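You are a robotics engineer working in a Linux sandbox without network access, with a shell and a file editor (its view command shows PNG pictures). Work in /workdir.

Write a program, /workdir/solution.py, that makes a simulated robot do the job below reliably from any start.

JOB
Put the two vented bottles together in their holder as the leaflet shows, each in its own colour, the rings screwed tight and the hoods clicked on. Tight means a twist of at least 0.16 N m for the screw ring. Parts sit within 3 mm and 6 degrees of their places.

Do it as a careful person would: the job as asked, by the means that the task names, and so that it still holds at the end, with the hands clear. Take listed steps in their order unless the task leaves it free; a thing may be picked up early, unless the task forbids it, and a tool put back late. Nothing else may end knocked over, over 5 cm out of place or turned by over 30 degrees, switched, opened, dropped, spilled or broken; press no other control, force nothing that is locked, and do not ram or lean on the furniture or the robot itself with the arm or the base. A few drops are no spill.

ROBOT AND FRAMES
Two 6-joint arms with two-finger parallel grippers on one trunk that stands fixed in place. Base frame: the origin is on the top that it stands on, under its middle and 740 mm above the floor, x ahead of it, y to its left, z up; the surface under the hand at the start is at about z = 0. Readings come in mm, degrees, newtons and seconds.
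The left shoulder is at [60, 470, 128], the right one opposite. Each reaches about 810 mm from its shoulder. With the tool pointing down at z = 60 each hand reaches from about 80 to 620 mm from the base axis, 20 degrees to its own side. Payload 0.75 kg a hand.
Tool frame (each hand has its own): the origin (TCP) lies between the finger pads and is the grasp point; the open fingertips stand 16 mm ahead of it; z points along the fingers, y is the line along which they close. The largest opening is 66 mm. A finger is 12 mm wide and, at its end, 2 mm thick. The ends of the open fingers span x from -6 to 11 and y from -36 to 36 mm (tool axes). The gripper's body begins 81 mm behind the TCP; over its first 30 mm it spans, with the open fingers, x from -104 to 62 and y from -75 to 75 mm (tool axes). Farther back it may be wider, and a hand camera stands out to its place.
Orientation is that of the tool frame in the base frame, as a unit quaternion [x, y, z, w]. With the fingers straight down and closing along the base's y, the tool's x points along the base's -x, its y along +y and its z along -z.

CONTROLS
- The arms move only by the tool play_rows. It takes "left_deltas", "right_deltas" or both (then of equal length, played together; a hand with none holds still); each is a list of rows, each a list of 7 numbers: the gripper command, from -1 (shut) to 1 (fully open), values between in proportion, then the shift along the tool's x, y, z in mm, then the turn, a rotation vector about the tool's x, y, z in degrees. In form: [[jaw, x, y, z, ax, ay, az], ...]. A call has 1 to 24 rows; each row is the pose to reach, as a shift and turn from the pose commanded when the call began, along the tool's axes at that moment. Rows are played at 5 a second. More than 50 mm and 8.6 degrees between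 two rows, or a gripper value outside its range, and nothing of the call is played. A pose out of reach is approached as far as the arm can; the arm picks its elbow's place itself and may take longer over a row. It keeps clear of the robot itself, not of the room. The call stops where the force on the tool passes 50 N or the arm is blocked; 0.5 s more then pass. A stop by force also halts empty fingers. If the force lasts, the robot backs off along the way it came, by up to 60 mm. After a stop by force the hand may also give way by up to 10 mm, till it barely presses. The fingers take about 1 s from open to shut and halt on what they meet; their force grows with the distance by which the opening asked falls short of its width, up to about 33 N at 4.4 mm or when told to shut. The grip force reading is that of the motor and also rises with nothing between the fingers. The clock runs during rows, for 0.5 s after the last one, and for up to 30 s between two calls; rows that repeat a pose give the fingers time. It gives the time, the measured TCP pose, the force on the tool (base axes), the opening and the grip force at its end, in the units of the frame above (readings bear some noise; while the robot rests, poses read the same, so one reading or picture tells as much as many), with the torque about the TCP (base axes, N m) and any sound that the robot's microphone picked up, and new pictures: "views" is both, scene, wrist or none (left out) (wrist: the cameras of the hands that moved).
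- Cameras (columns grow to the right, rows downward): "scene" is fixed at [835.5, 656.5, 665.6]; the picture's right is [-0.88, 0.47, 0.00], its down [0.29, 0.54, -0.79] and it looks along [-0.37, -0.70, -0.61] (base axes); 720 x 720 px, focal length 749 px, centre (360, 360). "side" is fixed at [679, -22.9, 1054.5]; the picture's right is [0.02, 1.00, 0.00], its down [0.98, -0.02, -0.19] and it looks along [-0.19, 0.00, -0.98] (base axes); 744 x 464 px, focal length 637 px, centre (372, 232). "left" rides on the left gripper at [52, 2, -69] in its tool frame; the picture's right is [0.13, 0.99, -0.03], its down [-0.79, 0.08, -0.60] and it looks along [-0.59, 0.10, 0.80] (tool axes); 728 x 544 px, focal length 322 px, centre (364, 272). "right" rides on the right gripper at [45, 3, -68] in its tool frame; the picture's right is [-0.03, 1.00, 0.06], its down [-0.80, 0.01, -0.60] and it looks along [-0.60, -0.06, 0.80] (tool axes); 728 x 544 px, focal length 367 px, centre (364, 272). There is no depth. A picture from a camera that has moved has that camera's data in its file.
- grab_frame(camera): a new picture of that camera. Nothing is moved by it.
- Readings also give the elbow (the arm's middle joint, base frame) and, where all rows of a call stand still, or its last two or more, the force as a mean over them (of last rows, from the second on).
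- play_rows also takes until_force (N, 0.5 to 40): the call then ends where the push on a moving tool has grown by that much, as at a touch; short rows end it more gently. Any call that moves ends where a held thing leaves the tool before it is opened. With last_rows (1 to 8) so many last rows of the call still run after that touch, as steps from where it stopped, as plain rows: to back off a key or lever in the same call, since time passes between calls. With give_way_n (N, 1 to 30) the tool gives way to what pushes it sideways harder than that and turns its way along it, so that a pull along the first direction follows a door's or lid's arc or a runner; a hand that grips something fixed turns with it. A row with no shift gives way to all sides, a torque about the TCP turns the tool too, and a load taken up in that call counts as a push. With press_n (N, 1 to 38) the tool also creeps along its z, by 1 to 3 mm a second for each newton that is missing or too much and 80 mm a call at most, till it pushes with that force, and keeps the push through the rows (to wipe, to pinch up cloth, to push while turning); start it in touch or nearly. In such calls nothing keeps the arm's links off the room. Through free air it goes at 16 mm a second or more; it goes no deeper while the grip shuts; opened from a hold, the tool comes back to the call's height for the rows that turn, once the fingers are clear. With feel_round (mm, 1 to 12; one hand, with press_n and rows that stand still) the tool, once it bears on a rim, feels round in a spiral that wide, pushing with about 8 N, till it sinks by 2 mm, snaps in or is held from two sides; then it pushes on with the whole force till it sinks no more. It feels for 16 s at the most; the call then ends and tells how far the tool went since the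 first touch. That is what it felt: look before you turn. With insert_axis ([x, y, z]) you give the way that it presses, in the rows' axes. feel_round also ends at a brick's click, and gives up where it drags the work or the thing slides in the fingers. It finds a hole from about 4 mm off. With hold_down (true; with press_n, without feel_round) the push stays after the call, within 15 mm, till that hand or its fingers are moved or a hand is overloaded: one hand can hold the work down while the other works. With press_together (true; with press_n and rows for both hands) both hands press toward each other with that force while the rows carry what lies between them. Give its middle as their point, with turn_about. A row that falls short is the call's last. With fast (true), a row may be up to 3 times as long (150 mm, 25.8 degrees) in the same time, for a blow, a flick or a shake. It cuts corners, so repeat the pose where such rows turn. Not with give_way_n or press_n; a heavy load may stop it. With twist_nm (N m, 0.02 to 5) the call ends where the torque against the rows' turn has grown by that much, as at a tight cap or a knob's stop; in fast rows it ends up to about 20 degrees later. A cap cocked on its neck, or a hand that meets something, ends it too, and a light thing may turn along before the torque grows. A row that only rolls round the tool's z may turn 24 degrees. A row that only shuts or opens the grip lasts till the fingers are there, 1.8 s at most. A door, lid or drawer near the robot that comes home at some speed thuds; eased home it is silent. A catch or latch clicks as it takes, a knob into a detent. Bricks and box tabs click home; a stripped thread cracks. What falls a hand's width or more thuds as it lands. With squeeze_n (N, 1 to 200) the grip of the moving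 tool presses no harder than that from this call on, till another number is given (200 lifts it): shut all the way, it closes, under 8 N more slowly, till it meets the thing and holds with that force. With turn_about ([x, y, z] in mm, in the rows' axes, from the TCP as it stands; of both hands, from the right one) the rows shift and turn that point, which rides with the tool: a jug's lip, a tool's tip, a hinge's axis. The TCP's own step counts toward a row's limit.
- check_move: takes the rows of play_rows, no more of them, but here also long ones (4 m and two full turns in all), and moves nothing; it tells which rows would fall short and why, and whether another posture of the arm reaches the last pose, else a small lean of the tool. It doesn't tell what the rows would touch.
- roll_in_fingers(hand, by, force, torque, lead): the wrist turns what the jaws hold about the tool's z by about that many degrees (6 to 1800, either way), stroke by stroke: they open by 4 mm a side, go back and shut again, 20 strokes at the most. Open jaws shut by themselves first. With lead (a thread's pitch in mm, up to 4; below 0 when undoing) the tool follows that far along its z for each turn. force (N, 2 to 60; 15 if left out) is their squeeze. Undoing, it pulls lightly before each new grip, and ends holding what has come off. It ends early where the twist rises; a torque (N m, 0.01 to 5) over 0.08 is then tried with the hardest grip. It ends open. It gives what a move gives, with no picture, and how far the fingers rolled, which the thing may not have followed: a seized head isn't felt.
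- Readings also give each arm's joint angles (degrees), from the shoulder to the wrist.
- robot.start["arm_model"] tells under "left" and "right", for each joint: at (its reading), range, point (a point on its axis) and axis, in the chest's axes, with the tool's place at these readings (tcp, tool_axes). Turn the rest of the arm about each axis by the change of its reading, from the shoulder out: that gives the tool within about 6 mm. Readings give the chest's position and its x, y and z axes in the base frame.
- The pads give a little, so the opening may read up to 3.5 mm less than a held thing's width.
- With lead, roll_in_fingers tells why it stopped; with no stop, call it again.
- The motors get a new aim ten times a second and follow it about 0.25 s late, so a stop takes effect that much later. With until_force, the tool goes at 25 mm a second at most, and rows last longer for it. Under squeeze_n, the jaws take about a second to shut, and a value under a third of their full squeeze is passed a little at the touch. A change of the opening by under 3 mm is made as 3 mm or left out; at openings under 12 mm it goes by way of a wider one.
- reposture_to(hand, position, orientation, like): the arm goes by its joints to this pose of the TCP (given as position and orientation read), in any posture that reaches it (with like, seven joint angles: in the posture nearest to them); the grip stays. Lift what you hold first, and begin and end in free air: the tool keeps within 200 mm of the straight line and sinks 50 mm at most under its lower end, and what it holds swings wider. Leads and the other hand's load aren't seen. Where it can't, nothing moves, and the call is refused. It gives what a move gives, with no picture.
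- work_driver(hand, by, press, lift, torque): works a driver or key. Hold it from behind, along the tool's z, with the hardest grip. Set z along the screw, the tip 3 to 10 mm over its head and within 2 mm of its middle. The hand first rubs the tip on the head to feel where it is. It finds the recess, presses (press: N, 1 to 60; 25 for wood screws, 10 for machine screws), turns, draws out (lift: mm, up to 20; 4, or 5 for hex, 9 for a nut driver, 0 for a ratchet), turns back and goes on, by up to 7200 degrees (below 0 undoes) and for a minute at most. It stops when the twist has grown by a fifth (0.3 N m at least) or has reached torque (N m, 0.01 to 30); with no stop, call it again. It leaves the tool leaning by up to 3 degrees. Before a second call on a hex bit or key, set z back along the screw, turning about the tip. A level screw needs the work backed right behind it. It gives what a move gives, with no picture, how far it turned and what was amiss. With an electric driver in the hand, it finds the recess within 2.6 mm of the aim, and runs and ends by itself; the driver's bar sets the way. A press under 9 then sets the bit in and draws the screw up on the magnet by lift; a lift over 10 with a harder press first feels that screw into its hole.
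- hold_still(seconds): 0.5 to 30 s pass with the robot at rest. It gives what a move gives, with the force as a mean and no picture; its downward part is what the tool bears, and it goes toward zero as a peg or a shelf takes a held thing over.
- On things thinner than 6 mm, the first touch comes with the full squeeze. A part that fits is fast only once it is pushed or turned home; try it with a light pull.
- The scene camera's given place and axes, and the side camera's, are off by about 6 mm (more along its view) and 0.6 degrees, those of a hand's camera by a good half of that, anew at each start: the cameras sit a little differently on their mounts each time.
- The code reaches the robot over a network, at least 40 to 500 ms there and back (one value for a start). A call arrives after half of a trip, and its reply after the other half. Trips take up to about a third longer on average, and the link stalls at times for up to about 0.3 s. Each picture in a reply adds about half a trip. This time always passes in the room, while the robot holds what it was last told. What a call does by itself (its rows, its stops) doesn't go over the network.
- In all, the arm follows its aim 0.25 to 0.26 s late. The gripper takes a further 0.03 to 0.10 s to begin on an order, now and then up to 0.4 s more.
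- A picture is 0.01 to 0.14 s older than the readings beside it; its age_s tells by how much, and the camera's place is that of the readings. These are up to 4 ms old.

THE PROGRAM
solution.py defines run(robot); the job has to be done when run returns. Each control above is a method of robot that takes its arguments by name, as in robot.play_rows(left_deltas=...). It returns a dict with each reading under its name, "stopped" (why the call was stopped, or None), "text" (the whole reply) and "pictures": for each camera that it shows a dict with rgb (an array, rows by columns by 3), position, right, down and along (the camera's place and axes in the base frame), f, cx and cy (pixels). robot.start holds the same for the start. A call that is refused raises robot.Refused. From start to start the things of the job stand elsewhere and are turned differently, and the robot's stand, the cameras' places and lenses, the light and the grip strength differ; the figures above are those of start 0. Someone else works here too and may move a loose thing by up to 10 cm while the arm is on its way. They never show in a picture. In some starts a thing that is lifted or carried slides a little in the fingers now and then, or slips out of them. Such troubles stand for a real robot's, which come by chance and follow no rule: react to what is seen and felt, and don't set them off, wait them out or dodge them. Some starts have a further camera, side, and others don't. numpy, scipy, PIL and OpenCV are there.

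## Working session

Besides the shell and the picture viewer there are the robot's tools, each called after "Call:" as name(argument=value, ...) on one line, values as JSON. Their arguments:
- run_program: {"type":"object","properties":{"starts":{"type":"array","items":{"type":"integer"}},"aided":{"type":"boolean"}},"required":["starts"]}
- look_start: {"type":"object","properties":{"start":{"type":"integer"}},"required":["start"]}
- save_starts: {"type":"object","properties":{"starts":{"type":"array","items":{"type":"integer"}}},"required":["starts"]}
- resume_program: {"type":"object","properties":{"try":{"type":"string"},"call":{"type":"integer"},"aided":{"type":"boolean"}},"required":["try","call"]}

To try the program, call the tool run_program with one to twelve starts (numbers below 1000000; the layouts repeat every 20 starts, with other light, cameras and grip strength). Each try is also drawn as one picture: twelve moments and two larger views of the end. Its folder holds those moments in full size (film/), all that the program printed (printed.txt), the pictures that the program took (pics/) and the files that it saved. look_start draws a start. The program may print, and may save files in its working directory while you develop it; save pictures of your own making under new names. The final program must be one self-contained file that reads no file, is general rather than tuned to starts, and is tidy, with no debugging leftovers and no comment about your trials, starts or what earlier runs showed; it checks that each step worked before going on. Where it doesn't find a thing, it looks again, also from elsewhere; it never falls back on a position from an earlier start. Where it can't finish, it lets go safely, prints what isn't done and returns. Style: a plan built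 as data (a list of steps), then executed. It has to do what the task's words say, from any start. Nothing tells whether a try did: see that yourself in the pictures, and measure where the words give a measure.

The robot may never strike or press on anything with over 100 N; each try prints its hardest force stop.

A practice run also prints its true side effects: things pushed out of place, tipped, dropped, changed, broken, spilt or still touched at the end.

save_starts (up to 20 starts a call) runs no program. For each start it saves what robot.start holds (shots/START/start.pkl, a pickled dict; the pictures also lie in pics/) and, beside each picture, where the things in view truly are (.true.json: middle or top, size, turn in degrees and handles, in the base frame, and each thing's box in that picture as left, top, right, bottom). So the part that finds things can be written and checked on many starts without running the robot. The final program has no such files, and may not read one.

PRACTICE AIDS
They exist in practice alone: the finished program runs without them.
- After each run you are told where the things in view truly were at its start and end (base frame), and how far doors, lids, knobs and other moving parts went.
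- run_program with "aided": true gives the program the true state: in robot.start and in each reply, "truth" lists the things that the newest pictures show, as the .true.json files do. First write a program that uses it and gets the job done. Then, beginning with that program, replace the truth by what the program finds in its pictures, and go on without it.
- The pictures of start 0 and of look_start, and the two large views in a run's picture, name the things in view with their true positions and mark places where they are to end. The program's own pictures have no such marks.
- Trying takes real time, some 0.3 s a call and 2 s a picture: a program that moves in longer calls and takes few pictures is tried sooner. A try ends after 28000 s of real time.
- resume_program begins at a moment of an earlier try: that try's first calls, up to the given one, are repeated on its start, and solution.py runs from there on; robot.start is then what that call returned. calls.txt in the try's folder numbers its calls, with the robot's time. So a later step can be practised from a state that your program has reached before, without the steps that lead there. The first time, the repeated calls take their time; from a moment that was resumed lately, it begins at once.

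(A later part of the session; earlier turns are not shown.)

Call:
run_program(starts=[160,161,162,163,164,165,166,167,168,169])

```text
start 160: the program ran to its end; ended at 1155 s after 582 calls; force stops 0; side effects: none; picture: runs/047_start160/film.png
truly, at the start (base frame, mm): twin bottle holder middle [401.0, -3.0, 16.0], turned 92.0 degrees; vented bottle middle [432.0, -402.0, 53.0], turned 85.0 degrees; vent tube middle [399.0, -286.0, 47.0], turned -90.0 degrees; latex teat middle [416.0, -212.0, 24.0], turned -33.0 degrees; vented bottle middle [375.0, 376.0, 53.0], turned -94.0 degrees; vent tube middle [392.0, 269.0, 47.0], turned 108.0 degrees; latex teat middle [369.0, 196.0, 24.0], turned 92.0 degrees; screw ring middle [490.0, -233.0, 14.0], turned -124.0 degrees; bottle hood middle [483.0, -333.0, 24.0], turned 113.0 degrees; screw ring middle [471.0, 233.0, 14.0], turned -98.0 degrees; bottle hood middle [469.0, 374.0, 24.0], turned 67.0 degrees; leaflet middle [185.0, 54.0, 132.0], turned 89.0 degrees; bottle parts tray middle [411.0, 283.0, 24.0], turned 92.0 degrees; bottle parts tray middle [460.0, -300.0, 24.0], turned 95.0 degrees
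truly, at the end (base frame, mm): twin bottle holder middle [390.0, 2.0, 16.0], turned 88.0 degrees; vented bottle middle [388.0, -55.0, 58.0], turned -136.0 degrees; vent tube middle [388.0, -56.0, 79.0], turned 12.0 degrees; latex teat middle [388.0, -56.0, 130.0], turned 98.0 degrees; vented bottle middle [392.0, 61.0, 58.0], turned 14.0 degrees; vent tube middle [392.0, 61.0, 79.0], turned -123.0 degrees; latex teat middle [392.0, 60.0, 130.0], turned -135.0 degrees; screw ring middle [388.0, -55.0, 110.0], turned 9.0 degrees; bottle hood middle [388.0, -55.0, 135.0], turned 133.0 degrees; screw ring middle [392.0, 61.0, 110.0], turned 157.0 degrees; bottle hood middle [392.0, 61.0, 135.0], turned 36.0 degrees; bottle parts tray middle [411.0, 282.0, 24.0], turned 92.0 degrees; bottle parts tray middle [460.0, -300.0, 24.0], turned 95.0 degrees; leaflet middle [185.0, 54.0, 132.0], turned 89.0 degrees
Both bottles are put together in the holder.

start 161: the program ran to its end; ended at 882 s after 578 calls; force stops 0; side effects: none; picture: runs/047_start161/film.png
truly, at the start (base frame, mm): twin bottle holder middle [381.0, -38.0, 8.0], turned 97.0 degrees; vented bottle middle [442.0, -393.0, 43.0], turned -134.0 degrees; vent tube middle [459.0, -328.0, 36.0], turned 153.0 degrees; latex teat middle [412.0, -257.0, 15.0], turned -153.0 degrees; vented bottle middle [317.0, 317.0, 43.0], turned -48.0 degrees; vent tube middle [312.0, 249.0, 36.0], turned -132.0 degrees; latex teat middle [323.0, 171.0, 15.0], turned 97.0 degrees; screw ring middle [387.0, 169.0, 6.0], turned -142.0 degrees; bottle hood middle [516.0, -373.0, 15.0], turned 155.0 degrees; screw ring middle [522.0, -269.0, 6.0], turned 117.0 degrees; bottle hood middle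 [484.0, 293.0, 12.0], turned -17.0 degrees; leaflet middle [164.0, 1.0, 125.0], turned 95.0 degrees; bottle parts tray middle [355.0, 255.0, 16.0], turned 97.0 degrees; bottle parts tray middle [478.0, -331.0, 16.0], turned 103.0 degrees
truly, at the end (base frame, mm): twin bottle holder middle [360.0, -22.0, 8.0], turned 98.0 degrees; vented bottle middle [368.0, -77.0, 47.0], turned -172.0 degrees; vent tube middle [367.0, -77.0, 66.0], turned 158.0 degrees; latex teat middle [368.0, -76.0, 115.0], turned -159.0 degrees; vented bottle middle [353.0, 32.0, 47.0], turned -53.0 degrees; vent tube middle [353.0, 32.0, 66.0], turned -168.0 degrees; latex teat middle [353.0, 33.0, 115.0], turned 57.0 degrees; screw ring middle [368.0, -77.0, 95.0], turned 163.0 degrees; bottle hood middle [368.0, -77.0, 119.0], turned -165.0 degrees; screw ring middle [353.0, 32.0, 95.0], turned 16.0 degrees; bottle hood middle [353.0, 32.0, 119.0], turned -48.0 degrees; bottle parts tray middle [478.0, -331.0, 16.0], turned 103.0 degrees; bottle parts tray middle [354.0, 253.0, 16.0], turned 98.0 degrees; leaflet middle [164.0, 1.0, 125.0], turned 95.0 degrees
Trouble: the latex teat has moved
Both bottles are put together in the holder.

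start 162: the program ran to its end; ended at 950 s after 637 calls; force stops 0; side effects: none; picture: runs/047_start162/film.png
truly, at the start (base frame, mm): twin bottle holder middle [428.0, -8.0, 6.0], turned 84.0 degrees; vented bottle middle [464.0, 340.0, 41.0], turned -122.0 degrees; vent tube middle [419.0, -291.0, 34.0], turned 93.0 degrees; latex teat middle [409.0, -233.0, 13.0], turned 60.0 degrees; vented bottle middle [372.0, -369.0, 41.0], turned -149.0 degrees; vent tube middle [375.0, 299.0, 5.0], turned 96.0 degrees; latex teat middle [427.0, 199.0, 13.0], turned 84.0 degrees; screw ring middle [493.0, 214.0, 4.0], turned -101.0 degrees; bottle hood middle [454.0, -372.0, 13.0], turned -13.0 degrees; screw ring middle [487.0, -261.0, 4.0], turned 119.0 degrees; bottle hood middle [626.0, 265.0, 9.0], turned -147.0 degrees; leaflet middle [200.0, -31.0, 123.0], turned 94.0 degrees; bottle parts tray middle [477.0, 273.0, 14.0], turned 84.0 degrees; bottle parts tray middle [449.0, -320.0, 14.0], turned 77.0 degrees
truly, at the end (base frame, mm): twin bottle holder middle [421.0, -13.0, 6.0], turned 84.0 degrees; vented bottle middle [415.0, -68.0, 45.0], turned 38.0 degrees; vent tube middle [415.0, -67.0, 64.0], turned -36.0 degrees; latex teat middle [415.0, -67.0, 113.0], turned -70.0 degrees; vented bottle middle [426.0, 41.0, 45.0], turned 16.0 degrees; vent tube middle [427.0, 41.0, 64.0], turned 174.0 degrees; latex teat middle [427.0, 41.0, 113.0], turned -140.0 degrees; screw ring middle [415.0, -68.0, 93.0], turned 38.0 degrees; bottle hood middle [415.0, -68.0, 117.0], turned -48.0 degrees; screw ring middle [426.0, 41.0, 93.0], turned -64.0 degrees; bottle hood middle [426.0, 41.0, 117.0], turned -159.0 degrees; bottle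 parts tray middle [449.0, -319.0, 14.0], turned 77.0 degrees; bottle parts tray middle [477.0, 273.0, 14.0], turned 84.0 degrees; leaflet middle [200.0, -31.0, 123.0], turned 94.0 degrees
Trouble: the orange bottle has moved
Both bottles are put together in the holder.

start 163: the program ran to its end; ended at 986 s after 650 calls; force stops 0; side effects: none; picture: runs/047_start163/film.png
truly, at the start (base frame, mm): twin bottle holder middle [409.0, -42.0, 14.0], turned 86.0 degrees; vented bottle middle [410.0, 309.0, 49.0], turned 126.0 degrees; vent tube middle [397.0, -361.0, 43.0], turned -53.0 degrees; latex teat middle [398.0, -269.0, 22.0], turned 30.0 degrees; vented bottle middle [418.0, -458.0, 49.0], turned -17.0 degrees; vent tube middle [551.0, 360.0, 17.0], turned -153.0 degrees; latex teat middle [409.0, 159.0, 22.0], turned 93.0 degrees; screw ring middle [469.0, 227.0, 13.0], turned -85.0 degrees; bottle hood middle [490.0, 305.0, 22.0], turned -172.0 degrees; screw ring middle [479.0, -296.0, 13.0], turned 22.0 degrees; bottle hood middle [483.0, -403.0, 22.0], turned 176.0 degrees; leaflet middle [194.0, -55.0, 132.0], turned 90.0 degrees; bottle parts tray middle [456.0, 243.0, 22.0], turned 84.0 degrees; bottle parts tray middle [458.0, -352.0, 22.0], turned 98.0 degrees
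truly, at the end (base frame, mm): twin bottle holder middle [404.0, -37.0, 14.0], turned 87.0 degrees; vented bottle middle [401.0, -91.0, 54.0], turned 167.0 degrees; vent tube middle [400.0, -91.0, 73.0], turned 50.0 degrees; latex teat middle [400.0, -91.0, 121.0], turned 115.0 degrees; vented bottle middle [406.0, 17.0, 54.0], turned 71.0 degrees; vent tube middle [406.0, 17.0, 73.0], turned 110.0 degrees; latex teat middle [406.0, 17.0, 121.0], turned 176.0 degrees; screw ring middle [401.0, -91.0, 102.0], turned 114.0 degrees; bottle hood middle [401.0, -91.0, 126.0], turned -164.0 degrees; screw ring middle [406.0, 17.0, 102.0], turned -179.0 degrees; bottle hood middle [406.0, 17.0, 126.0], turned 171.0 degrees; bottle parts tray middle [458.0, -352.0, 22.0], turned 98.0 degrees; bottle parts tray middle [456.0, 243.0, 22.0], turned 84.0 degrees; leaflet middle [194.0, -55.0, 132.0], turned 90.0 degrees
Trouble: the orange bottle does not sit in its place
Both bottles are put together in the holder.

start 164: the program ran to its end; ended at 727 s after 368 calls; force stops 0; side effects: none; picture: runs/047_start164/film.png
truly, at the start (base frame, mm): twin bottle holder middle [429.0, 20.0, 13.0], turned 95.0 degrees; vented bottle middle [470.0, -333.0, 51.0], turned 129.0 degrees; vent tube middle [466.0, -246.0, 44.0], turned 21.0 degrees; latex teat middle [470.0, -190.0, 21.0], turned -118.0 degrees; vented bottle middle [387.0, 383.0, 51.0], turned -52.0 degrees; vent tube middle [396.0, 321.0, 44.0], turned 34.0 degrees; latex teat middle [399.0, 249.0, 21.0], turned -8.0 degrees; screw ring middle [567.0, -208.0, 11.0], turned 88.0 degrees; bottle hood middle [474.0, 380.0, 21.0], turned 131.0 degrees; screw ring middle [479.0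, 258.0, 11.0], turned -152.0 degrees; bottle hood middle [572.0, -305.0, 21.0], turned -101.0 degrees; leaflet middle [209.0, 47.0, 129.0], turned 101.0 degrees; bottle parts tray middle [434.0, 313.0, 22.0], turned 97.0 degrees; bottle parts tray middle [523.0, -268.0, 22.0], turned 87.0 degrees
truly, at the end (base frame, mm): twin bottle holder middle [404.0, 6.0, 13.0], turned 98.0 degrees; vented bottle middle [411.0, -54.0, 57.0], turned 171.0 degrees; vent tube middle [411.0, -55.0, 77.0], turned -152.0 degrees; latex teat middle [412.0, -55.0, 130.0], turned -101.0 degrees; vented bottle middle [396.0, 64.0, 57.0], turned -28.0 degrees; vent tube middle [395.0, 64.0, 77.0], turned 11.0 degrees; latex teat middle [395.0, 65.0, 130.0], turned -33.0 degrees; screw ring middle [610.0, -211.0, 11.0], turned 84.0 degrees; bottle hood middle [474.0, 380.0, 21.0], turned 131.0 degrees; screw ring middle [479.0, 258.0, 11.0], turned -152.0 degrees; bottle hood middle [576.0, -303.0, 21.0], turned -105.0 degrees; bottle parts tray middle [434.0, 313.0, 22.0], turned 97.0 degrees; bottle parts tray middle [534.0, -264.0, 22.0], turned 83.0 degrees; leaflet middle [209.0, 47.0, 129.0], turned 101.0 degrees
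Trouble: the teal bottle has moved
Trouble: the right arm stopped: stopped in row 16 (right hand): the held thing left the tool; the commanded pose is now the measured one
Trouble: the teal ring is stuck fast on the tray's rim
Not done: fit the right ring; screw the right ring tight; fit the left ring; screw the left ring tight; fit the right hood; click the right hood on; fit the left hood; click the left hood on; check the bottles with the hands clear

start 165: the program ran to its end; ended at 1031 s after 458 calls; force stops 1, the hardest at 50 N; side effects: vb ring teal was dropped, not set down; picture: runs/047_start165/film.png
truly, at the start (base frame, mm): twin bottle holder middle [530.0, -80.0, 13.0], turned -108.0 degrees; vented bottle middle [432.0, -452.0, 49.0], turned -117.0 degrees; vent tube middle [453.0, -376.0, 43.0], turned -16.0 degrees; latex teat middle [468.0, -276.0, 21.0], turned -21.0 degrees; vented bottle middle [514.0, 326.0, 49.0], turned 118.0 degrees; vent tube middle [432.0, 249.0, 15.0], turned -122.0 degrees; latex teat middle [477.0, 168.0, 21.0], turned 87.0 degrees; screw ring middle [558.0, 213.0, 12.0], turned -29.0 degrees; bottle hood middle [578.0, 279.0, 21.0], turned 109.0 degrees; screw ring middle [547.0, -308.0, 12.0], turned -91.0 degrees; bottle hood middle [534.0, -422.0, 21.0], turned 109.0 degrees; leaflet middle [264.0, -14.0, 131.0], turned 92.0 degrees; bottle parts tray middle [524.0, 247.0, 21.0], turned 87.0 degrees; bottle parts tray middle [503.0, -361.0, 21.0], turned 85.0 degrees
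truly, at the end (base frame, mm): twin bottle holder middle [421.0, -10.0, 13.0], turned -86.0 degrees; vented bottle middle [373.0, -37.0, 35.0], turned 158.0 degrees; vent tube middle [378.0, -14.0, 32.0], turned -18.0 degrees; latex teat middle [367.0, 40.0, 15.0], turned -4.0 degrees; vented bottle middle [416.0, 47.0, 54.0], turned 74.0 degrees; vent tube middle [416.0, 46.0, 73.0], turned -67.0 degrees; latex teat middle [417.0, 47.0, 123.0], turned 60.0 degrees; screw ring middle [425.0, -66.0, 17.0], turned -167.0 degrees; bottle hood middle [578.0, 279.0, 21.0], turned 109.0 degrees; screw ring middle [546.0, -309.0, 12.0], turned -91.0 degrees; bottle hood middle [534.0, -423.0, 21.0], turned 109.0 degrees; bottle parts tray middle [503.0, -361.0, 21.0], turned 85.0 degrees; bottle parts tray middle [524.0, 247.0, 21.0], turned 87.0 degrees; leaflet middle [264.0, -14.0, 131.0], turned 92.0 degrees
Trouble: the right arm is blocked
Trouble: the right arm stopped: stopped in row 6 (right hand): the force on the tool passed its limit at 50 N (the readings are from after the stop); the commanded pose is now the measured one
Trouble: the right arm is blocked
Trouble: the teal bottle does not sit in its place
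Trouble: no posture to take the teal bottle
Trouble: no posture to take the teal bottle
Trouble: no posture to take the teal bottle
Trouble: no posture to take the teal bottle
Trouble: no posture to take the teal bottle
Trouble: no posture to take the teal bottle
Trouble: no posture to take the teal bottle
Not done: fit the right bottle; screw the right ring tight; fit the left ring; screw the left ring tight; fit the right hood; click the right hood on; fit the left hood; click the left hood on; slide the holder back; check the bottles with the hands clear

start 166: the program ran to its end; ended at 974 s after 624 calls; force stops 0; side effects: none; picture: runs/047_start166/film.png
truly, at the start (base frame, mm): twin bottle holder middle [413.0, -51.0, 7.0], turned 86.0 degrees; vented bottle middle [411.0, -459.0, 43.0], turned -133.0 degrees; vent tube middle [403.0, -347.0, 36.0], turned -168.0 degrees; latex teat middle [388.0, -284.0, 15.0], turned 96.0 degrees; vented bottle middle [394.0, 272.0, 43.0], turned 24.0 degrees; vent tube middle [553.0, 253.0, 9.0], turned 37.0 degrees; latex teat middle [403.0, 153.0, 15.0], turned 86.0 degrees; screw ring middle [460.0, 179.0, 5.0], turned 12.0 degrees; bottle hood middle [483.0, 295.0, 15.0], turned -168.0 degrees; screw ring middle [464.0, -296.0, 5.0], turned -57.0 degrees; bottle hood middle [509.0, -388.0, 15.0], turned 68.0 degrees; leaflet middle [182.0, -92.0, 124.0], turned 81.0 degrees; bottle parts tray middle [451.0, 232.0, 15.0], turned 86.0 degrees; bottle parts tray middle [441.0, -361.0, 15.0], turned 96.0 degrees
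truly, at the end (base frame, mm): twin bottle holder middle [407.0, -48.0, 7.0], turned 87.0 degrees; vented bottle middle [404.0, -105.0, 48.0], turned 178.0 degrees; vent tube middle [405.0, -104.0, 67.0], turned 133.0 degrees; latex teat middle [405.0, -104.0, 117.0], turned 35.0 degrees; vented bottle middle [410.0, 7.0, 48.0], turned -93.0 degrees; vent tube middle [410.0, 7.0, 67.0], turned -136.0 degrees; latex teat middle [410.0, 6.0, 117.0], turned -76.0 degrees; screw ring middle [404.0, -105.0, 97.0], turned -140.0 degrees; bottle hood middle [404.0, -105.0, 122.0], turned -179.0 degrees; screw ring middle [410.0, 7.0, 97.0], turned 115.0 degrees; bottle hood middle [410.0, 7.0, 122.0], turned 100.0 degrees; bottle parts tray middle [441.0, -361.0, 15.0], turned 96.0 degrees; bottle parts tray middle [451.0, 232.0, 15.0], turned 86.0 degrees; leaflet middle [182.0, -92.0, 124.0], turned 81.0 degrees
Both bottles are put together in the holder.

start 167: the program ran to its end; ended at 963 s after 633 calls; force stops 0; side effects: none; picture: runs/047_start167/film.png
truly, at the start (base frame, mm): twin bottle holder middle [405.0, -65.0, 11.0], turned 92.0 degrees; vented bottle middle [384.0, -455.0, 46.0], turned 161.0 degrees; vent tube middle [430.0, -355.0, 40.0], turned -129.0 degrees; latex teat middle [408.0, -279.0, 18.0], turned 113.0 degrees; vented bottle middle [369.0, 313.0, 46.0], turned -130.0 degrees; vent tube middle [253.0, 334.0, 8.0], turned -144.0 degrees; latex teat middle [374.0, 138.0, 18.0], turned 92.0 degrees; screw ring middle [446.0, 161.0, 9.0], turned -169.0 degrees; bottle hood middle [442.0, 264.0, 18.0], turned 38.0 degrees; screw ring middle [482.0, -318.0, 9.0], turned 101.0 degrees; bottle hood middle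 [478.0, -445.0, 18.0], turned -124.0 degrees; leaflet middle [184.0, -120.0, 128.0], turned 90.0 degrees; bottle parts tray middle [414.0, 221.0, 19.0], turned 92.0 degrees; bottle parts tray middle [455.0, -376.0, 19.0], turned 85.0 degrees
truly, at the end (base frame, mm): twin bottle holder middle [397.0, -63.0, 11.0], turned 95.0 degrees; vented bottle middle [401.0, -119.0, 51.0], turned -65.0 degrees; vent tube middle [401.0, -119.0, 70.0], turned 94.0 degrees; latex teat middle [401.0, -119.0, 119.0], turned -29.0 degrees; vented bottle middle [391.0, -8.0, 51.0], turned 71.0 degrees; vent tube middle [391.0, -8.0, 70.0], turned 68.0 degrees; latex teat middle [391.0, -8.0, 119.0], turned -85.0 degrees; screw ring middle [401.0, -119.0, 100.0], turned 37.0 degrees; bottle hood middle [401.0, -119.0, 124.0], turned 33.0 degrees; screw ring middle [391.0, -8.0, 100.0], turned -18.0 degrees; bottle hood middle [391.0, -8.0, 124.0], turned -144.0 degrees; bottle parts tray middle [454.0, -376.0, 19.0], turned 85.0 degrees; bottle parts tray middle [414.0, 220.0, 19.0], turned 92.0 degrees; leaflet middle [184.0, -120.0, 128.0], turned 90.0 degrees
Trouble: the teal bottle has moved
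Both bottles are put together in the holder.

start 168: the program ran to its end; ended at 1118 s after 653 calls; force stops 0; side effects: none; picture: runs/047_start168/film.png
truly, at the start (base frame, mm): twin bottle holder middle [414.0, -69.0, 9.0], turned 85.0 degrees; vented bottle middle [488.0, 313.0, 44.0], turned -27.0 degrees; vent tube middle [387.0, -346.0, 38.0], turned -93.0 degrees; latex teat middle [376.0, -273.0, 17.0], turned 85.0 degrees; vented bottle middle [364.0, -413.0, 44.0], turned -108.0 degrees; vent tube middle [437.0, 272.0, 10.0], turned -15.0 degrees; latex teat middle [443.0, 192.0, 17.0], turned -156.0 degrees; screw ring middle [523.0, 198.0, 8.0], turned -165.0 degrees; bottle hood middle [580.0, 288.0, 17.0], turned -41.0 degrees; screw ring middle [458.0, -335.0, 8.0], turned 135.0 degrees; bottle hood middle [438.0, -404.0, 17.0], turned -167.0 degrees; leaflet middle [193.0, -27.0, 127.0], turned 84.0 degrees; bottle parts tray middle [410.0, -355.0, 17.0], turned 85.0 degrees; bottle parts tray middle [499.0, 230.0, 17.0], turned 75.0 degrees
truly, at the end (base frame, mm): twin bottle holder middle [410.0, -68.0, 9.0], turned 86.0 degrees; vented bottle middle [407.0, -122.0, 48.0], turned -128.0 degrees; vent tube middle [406.0, -122.0, 67.0], turned -104.0 degrees; latex teat middle [406.0, -123.0, 115.0], turned 42.0 degrees; vented bottle middle [413.0, -14.0, 48.0], turned 147.0 degrees; vent tube middle [413.0, -14.0, 67.0], turned -78.0 degrees; latex teat middle [414.0, -15.0, 115.0], turned 97.0 degrees; screw ring middle [407.0, -122.0, 96.0], turned -43.0 degrees; bottle hood middle [407.0, -122.0, 120.0], turned -76.0 degrees; screw ring middle [413.0, -14.0, 96.0], turned -46.0 degrees; bottle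 hood middle [413.0, -14.0, 120.0], turned -34.0 degrees; bottle parts tray middle [410.0, -355.0, 17.0], turned 85.0 degrees; bottle parts tray middle [501.0, 234.0, 17.0], turned 74.0 degrees; leaflet middle [193.0, -27.0, 127.0], turned 84.0 degrees
Trouble: the orange hood does not sit in its place
Both bottles are put together in the holder.

start 169: the program ran to its end; ended at 1389 s after 780 calls; force stops 0; side effects: none; picture: runs/047_start169/film.png
truly, at the start (base frame, mm): twin bottle holder middle [477.0, -16.0, 11.0], turned 96.0 degrees; vented bottle middle [470.0, 369.0, 49.0], turned 100.0 degrees; vent tube middle [509.0, -308.0, 42.0], turned -165.0 degrees; latex teat middle [539.0, -199.0, 19.0], turned -172.0 degrees; vented bottle middle [516.0, -371.0, 49.0], turned 127.0 degrees; vent tube middle [397.0, 243.0, 42.0], turned -125.0 degrees; latex teat middle [443.0, 195.0, 19.0], turned 72.0 degrees; screw ring middle [483.0, 252.0, 10.0], turned 98.0 degrees; bottle hood middle [625.0, -355.0, 19.0], turned 141.0 degrees; screw ring middle [613.0, -227.0, 10.0], turned -26.0 degrees; bottle hood middle [598.0, 376.0, 15.0], turned 142.0 degrees; leaflet middle [252.0, -62.0, 128.0], turned 96.0 degrees; bottle parts tray middle [466.0, 270.0, 20.0], turned 108.0 degrees
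truly, at the end (base frame, mm): twin bottle holder middle [418.0, -8.0, 11.0], turned 101.0 degrees; vented bottle middle [430.0, -65.0, 54.0], turned -79.0 degrees; vent tube middle [429.0, -65.0, 75.0], turned 146.0 degrees; latex teat middle [399.0, -111.0, 22.0], turned 93.0 degrees; vented bottle middle [407.0, 49.0, 54.0], turned 60.0 degrees; vent tube middle [406.0, 49.0, 75.0], turned 151.0 degrees; latex teat middle [407.0, 49.0, 127.0], turned -82.0 degrees; screw ring middle [430.0, -65.0, 106.0], turned 15.0 degrees; bottle hood middle [430.0, -65.0, 132.0], turned 165.0 degrees; screw ring middle [407.0, 49.0, 106.0], turned -156.0 degrees; bottle hood middle [407.0, 49.0, 132.0], turned 112.0 degrees; bottle parts tray middle [469.0, 270.0, 20.0], turned 108.0 degrees; bottle parts tray middle [573.0, -292.0, 20.0], turned 95.0 degrees; leaflet middle [252.0, -62.0, 128.0], turned 96.0 degrees
Trouble: the teal ring does not go in
Trouble: row 1 steps farther than a row can; nothing moved
Trouble: the holder has moved
Trouble: the holder has moved
Trouble: the holder has moved
Trouble: the holder has moved
Trouble: the holder has moved
Trouble: the holder has moved
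Trouble: the holder has moved
Trouble: the holder has moved
Not done: slide the holder back; check the bottles with the hands clear
```

```bash
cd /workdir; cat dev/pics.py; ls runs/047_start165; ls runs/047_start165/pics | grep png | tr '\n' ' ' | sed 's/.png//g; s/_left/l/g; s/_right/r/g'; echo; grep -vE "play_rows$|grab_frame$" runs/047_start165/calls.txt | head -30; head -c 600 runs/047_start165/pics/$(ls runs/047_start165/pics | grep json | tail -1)
```

```text
"pics.py RUN a b scale cols: the program's pictures with numbers a..b -> v/a.png"
import cv2,glob,sys,numpy as np
n=lambda f:int(f.split('/')[-1].split('_')[0])
fs=[f for f in sorted(glob.glob(f'/workdir/runs/{sys.argv[1]}/pics/*.png'),key=n) if int(sys.argv[2])<=n(f)<=int(sys.argv[3])]; k=float(sys.argv[4]); c=int(sys.argv[5]); ims=[]
for f in fs:
    im=cv2.resize(cv2.imread(f),(int(728*k),int(544*k)),interpolation=cv2.INTER_AREA); cv2.putText(im,f.split('/')[-1][:5],(3,14),0,.5,(0,0,255),2); ims.append(im)
ims+=[ims[0]*0]*(-len(ims)%c); cv2.imwrite('/workdir/v/a.png',np.vstack([np.hstack(ims[i:i+c]) for i in range(0,len(ims),c)]))
calls.txt
film
film.png
pics
printed.txt
solution.py
000l 000r 000_scene 000_side 004l 007l 009l 012l 014l 017l 019l 022l 024r 026r 029r 032r 034r 037r 039r 042r 046l 050l 054l 058r 062r 066r 072r 074r 086l 087r 089l 092l 103l 104r 106r 108r 113r 117l 118r 124l 125r 130l 131r 135l 136r 137l 138r 141l 144l 149l 153l 154r 158l 159r 165l 166r 171l 172r 173l 174r 177l 180l 192l 193r 195r 197r 207r 210l 211r 215l 216r 223l 224r 227l 228r 229l 230r 233l 236l 243l 247l 248r 253l 254r 258l 259r 262l 263r 264l 265r 272r 274r 280r 284l 285r 287l 288r 293l 294r 297l 298r 299l 300r 305l 307l 312l 315l 316r 322l 323r 331l 332r 335l 336r 337l 338r 342l 344l 362l 365l 368l 372r 374r 380r 385r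 387r 392r 394r 403r 406l 407r 413l 414r 420l 421r 424l 425r 426l 427r 431r 434r 437r 442r 445r 448r 453r 456r 459r 464r 467r 470r 474r 478r 481r 485r 489r 492r 496r 499r 502r 
1 1.6 s reposture_to
2 2.9 s reposture_to
344 673.2 s reposture_to
{"position": [323.3, -59.2, 303.9], "right": [0.7934, 0.5881, 0.1576], "down": [0.5154, -0.7865, 0.3403], "along": [0.3241, -0.1887, -0.927], "f": 357.2, "cx": 364.0, "cy": 272.0, "age_s": 0.033}
```

View /workdir/runs/047_start165/film.png

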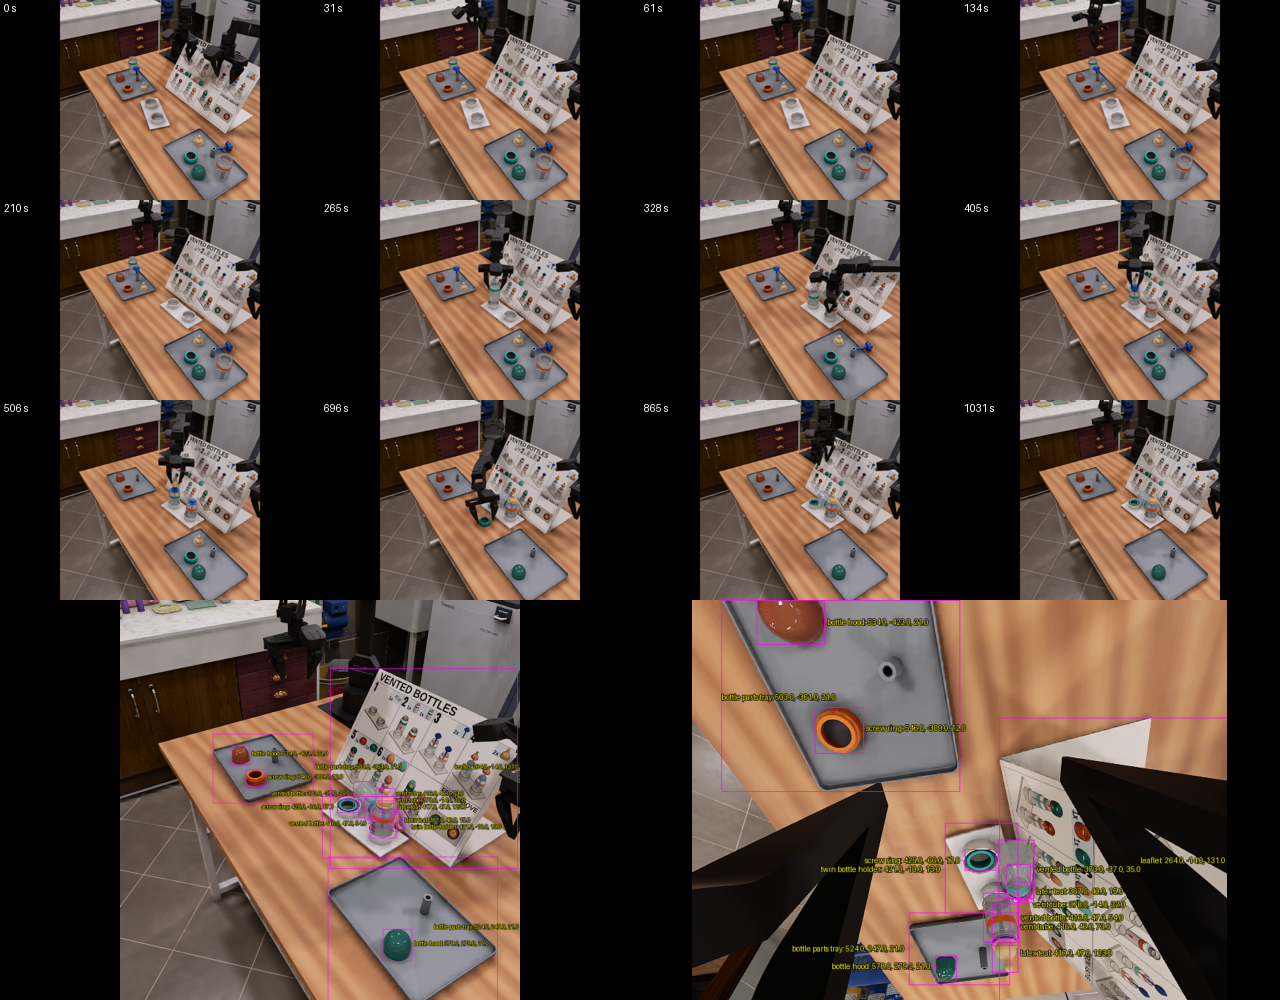

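```bash
cd /workdir; python3 dev/pics.py 047_start165 342 414 0.5 4; cat runs/047_start165/printed.txt | head -5 | cut -c1-200; sed -n 300,372p runs/047_start165/calls.txt | awk '{printf "%s:%s%s ",$1,$2,substr($4,1,1)}'; ls runs/047_start165/film
```

```text
Trouble: the right arm is blocked
Trouble: the right arm stopped: stopped in row 6 (right hand): the force on the tool passed its limit at 50 N (the readings are from after the stop); the commanded pose is now the measured one
Trouble: the right arm is blocked
Trouble: the teal bottle does not sit in its place
Trouble: no posture to take the teal bottle
300:573.0g 301:573.6g 302:573.9g 303:576.5p 304:581.4p 305:586.1p 306:586.3g 307:588.2p 308:588.4g 309:590.4p 310:591.5p 311:592.6p 312:593.7p 313:595.4p 314:597.1p 315:601.4p 316:605.5p 317:609.6p 318:611.8p 319:612.6p 320:613.7p 321:616.4p 322:621.6p 323:626.7p 324:626.9g 325:630.6p 326:634.1p 327:634.3g 328:638.0p 329:641.5p 330:641.7g 331:647.5p 332:649.5p 333:654.7p 334:654.9g 335:656.6p 336:656.8g 337:659.4p 338:660.7p 339:663.8p 340:667.2p 341:667.4g 342:669.4p 343:672.3p 344:673.2r 345:676.5p 346:676.7g 347:678.5p 348:678.6g 349:680.9p 350:682.0p 351:685.3p 352:688.4p 353:688.5g 354:690.5p 355:690.6g 356:692.5p 357:694.0p 358:695.6p 359:696.8p 360:697.9p 361:699.4p 362:701.2p 363:701.4g 364:706.0p 365:707.1p 366:707.3g 367:707.6g 368:709.9p 369:711.1p 370:712.4p 371:713.5p 372:715.6p 00_0s.png
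01_31s.png
02_61s.png
03_134s.png
04_210s.png
05_265s.png
06_328s.png
07_405s.png
08_506s.png
09_696s.png
10_865s.png
11_1031s.png
```

View /workdir/v/a.png

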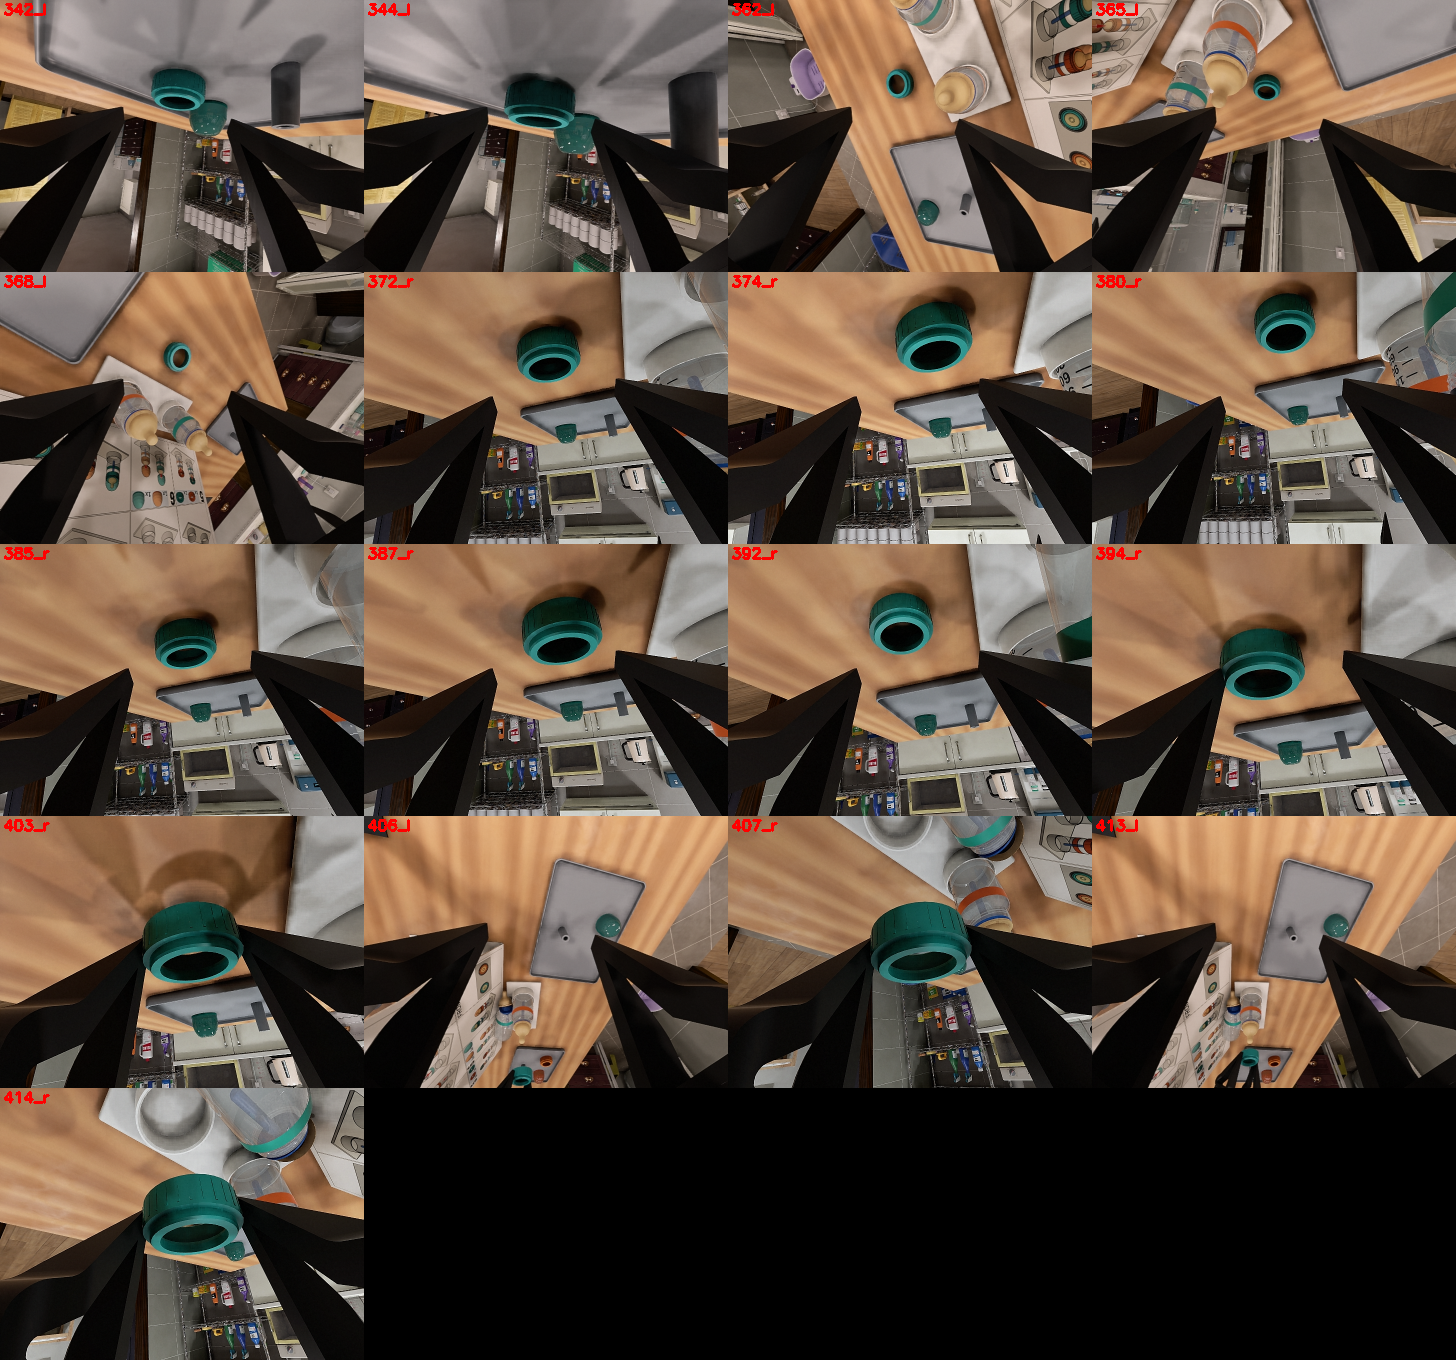

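```bash
cd /workdir; for r in 164 169; do ls runs/047_start$r/pics | grep png | tr '\n' ' ' | sed 's/.png//g; s/_left/l/g; s/_right/r/g' | cut -c330-; echo; done; python3 dev/pics.py 047_start164 335 420 0.42 5
```

```text
197r 200r 204r 208r 210r 226r 230r 233r 236r 238r 243r 249l 250r 255l 256r 258l 259r 262l 263r 264l 265r 270l 272l 278l 281l 282r 289l 290r 296l 297r 300l 301r 302l 303r 307r 311r 314r 317r 319r 326r 329l 330r 336l 337r 342l 343r 346l 347r 348l 349r 354l 356l 365l 368l 369r 372l 373r 377l 378r 381l 382r 383l 384r 388r 391r 394r 398r 400r 

190r 193l 194r 195l 196r 199l 201l 207l 210l 211r 214l 215r 219l 220r 223l 224r 225l 226r 230r 233r 239r 242l 243r 246l 247r 253l 254r 257l 258r 259l 260r 265l 268l 273l 277l 278r 281l 282r 290l 291r 294l 295r 296l 297r 300l 302l 308l 312l 313r 317l 318r 327l 328r 330l 331r 339l 340r 342l 343r 352l 353r 358l 361l 362r 368l 369r 378l 379r 393l 396l 399l 401l 403l 412l 415l 416r 421l 422r 428l 429r 432l 433r 434l 435r 440l 441r 443r 454r 461r 468r 477r 481r 497r 501l 502r 503l 504r 507r 509r 516r 520l 521r 526l 527r 532l 533r 536l 537r 538l 539r 544l 545r 547l 558l 574l 580l 588l 593l 613l 618l 619r 620l 621r 624r 626r 634r 638l 639r 645l 646r 649l 650r 653l 654r 655l 656r 658l 659r 661r 677l 679l 684l 688l 689r 693l 694r 699l 700r 703l 704r 705l 706r 708l 709r 711l 728r 732r 735r 738r 743r 747r 750r 753r 757r 762r 765r 768r 772r 776r 779r 783r 787r 791r 794r 797r 801r 806r 809r 812r 816r 820r 823r 826r 831r 
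```

View /workdir/v/a.png

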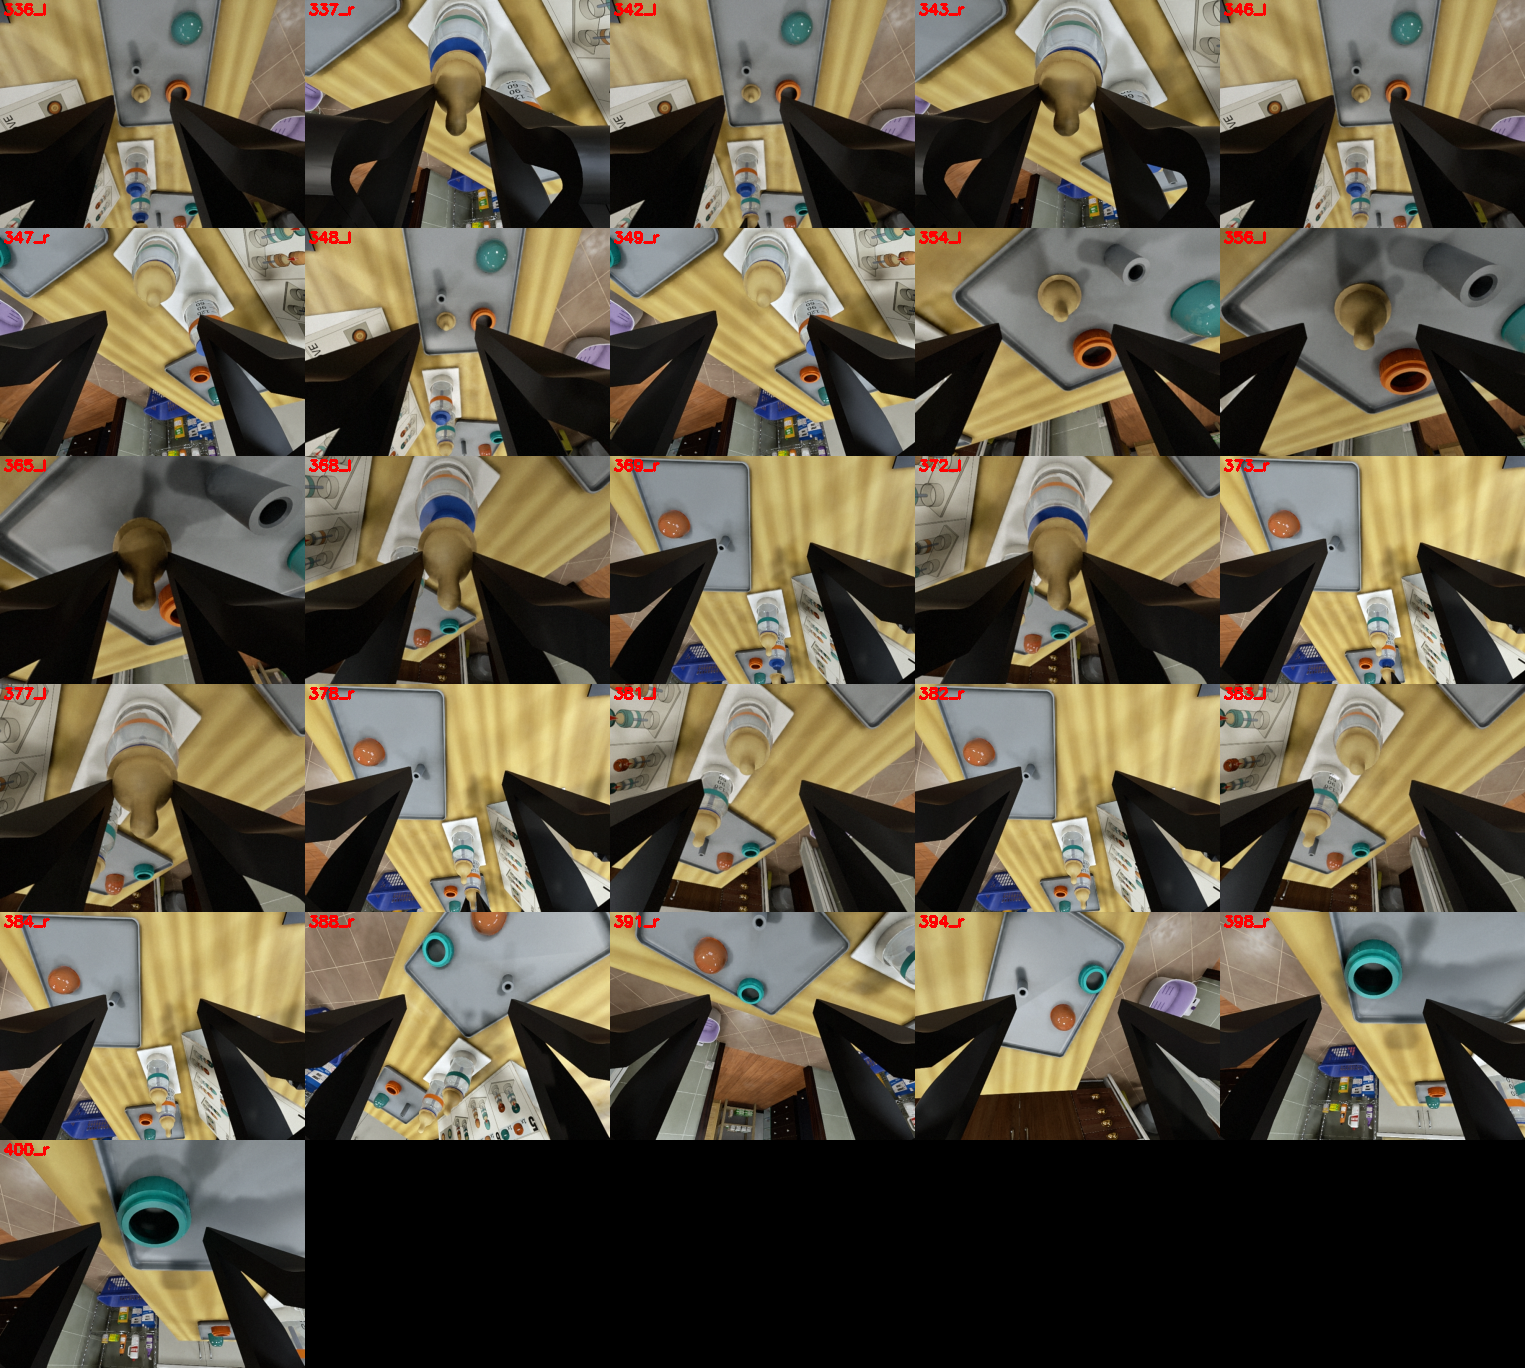

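```bash
cd /workdir; ls runs/047_start164/pics | grep png | tr '\n' ' ' | sed 's/.png//g; s/_left/l/g; s/_right/r/g' | cut -c100-335; cat > dev/pics.py <<'E'
"pics.py RUN a b scale cols [l|r] or pics.py RUN n,n,n - scale cols: the program's pictures -> v/a.png"
import cv2,glob,sys,numpy as np
n=lambda f:int(f.split('/')[-1].split('_')[0]); A=sys.argv
want=(lambda i:i in map(int,A[2].split(','))) if A[3]=='-' else (lambda i:int(A[2])<=i<=int(A[3]))
fs=[f for f in sorted(glob.glob(f'/workdir/runs/{A[1]}/pics/*.png'),key=n) if want(n(f)) and (len(A)<7 or '_'+A[6] in f.split('/')[-1])]; k=float(A[4]); c=int(A[5]); ims=[]
for f in fs:
    im=cv2.resize(cv2.imread(f),(int(728*k),int(544*k)),interpolation=cv2.INTER_AREA); cv2.putText(im,f.split('/')[-1][:5],(3,14),0,.5,(0,0,255),2); ims.append(im)
ims+=[ims[0]*0]*(-len(ims)%c); cv2.imwrite('/workdir/v/a.png',np.vstack([np.hstack(ims[i:i+c]) for i in range(0,len(ims),c)]))
E
python3 dev/pics.py 047_start164 58 125 0.4 5 r
```

```text
039r 042r 046l 051l 055l 059r 063r 067r 073l 075l 089l 090r 092r 096r 098r 103r 108l 109r 112l 113r 120l 121r 125l 126r 127l 128r 132l 134l 139l 144l 145r 147l 148r 155l 156r 158l 159r 164l 165r 170l 171r 172l 173r 176r 178r 188r 197r 2
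```

View /workdir/v/a.png

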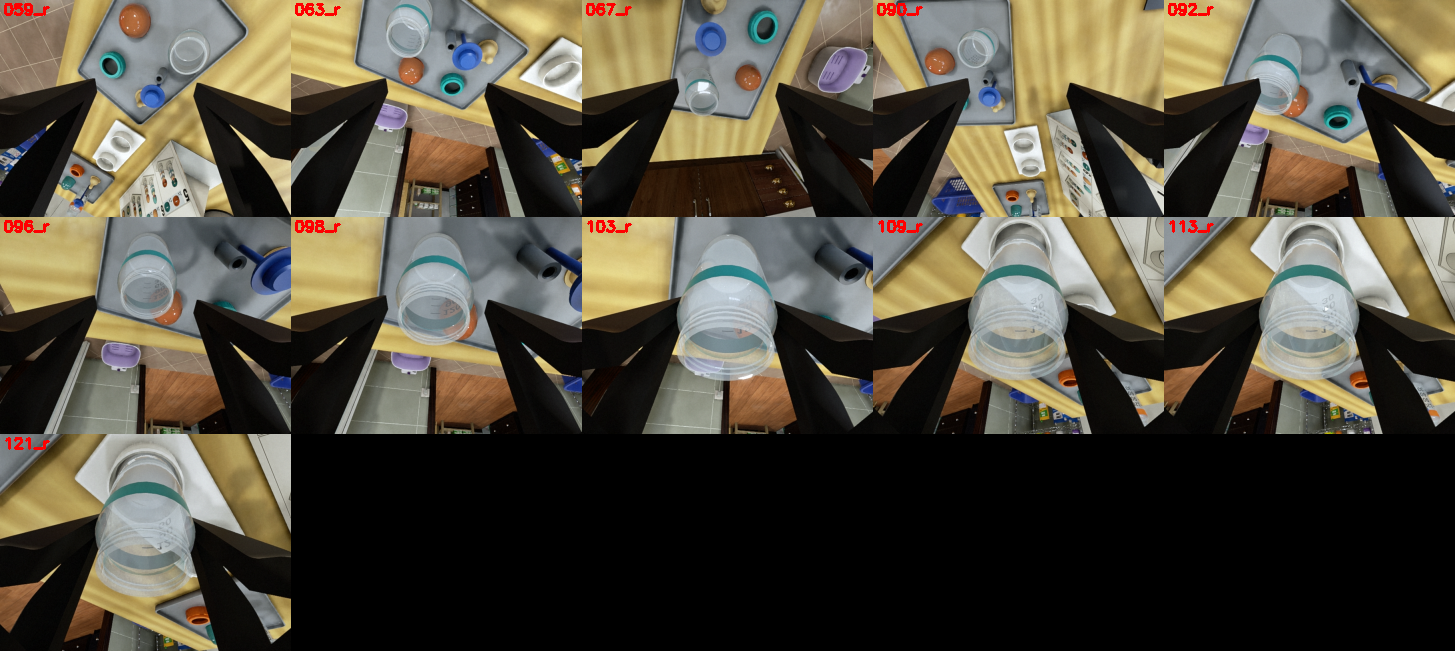

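```bash
cd /workdir; python3 dev/pics.py 047_start164 176 243 0.5 4 r;  sed -n 165,215p runs/047_start164/calls.txt | awk '{printf "%s:%s%s ",$1,$2,substr($4,1,1)}'
```

```text
165:345.9r 166:349.4p 167:352.7p 168:354.2p 169:354.3g 170:358.1p 171:361.5p 172:361.7g 173:365.4p 174:368.9p 175:369.0g 176:384.8p 177:389.2p 178:389.4g 179:391.2p 180:391.3g 181:394.0p 182:395.6p 183:396.7p 184:398.7p 185:400.4p 186:404.3p 187:407.9p 188:410.2p 189:411.0p 190:412.3p 191:414.9p 192:419.9p 193:424.7p 194:426.4p 195:426.5g 196:430.2p 197:433.7p 198:433.9g 199:437.5p 200:440.9p 201:441.1g 202:458.6p 203:458.7g 204:460.5p 205:460.6g 206:463.1p 207:464.8p 208:466.2p 209:469.1p 210:469.3g 211:473.9p 212:477.9p 213:482.0p 214:483.1p 215:483.2g 
```

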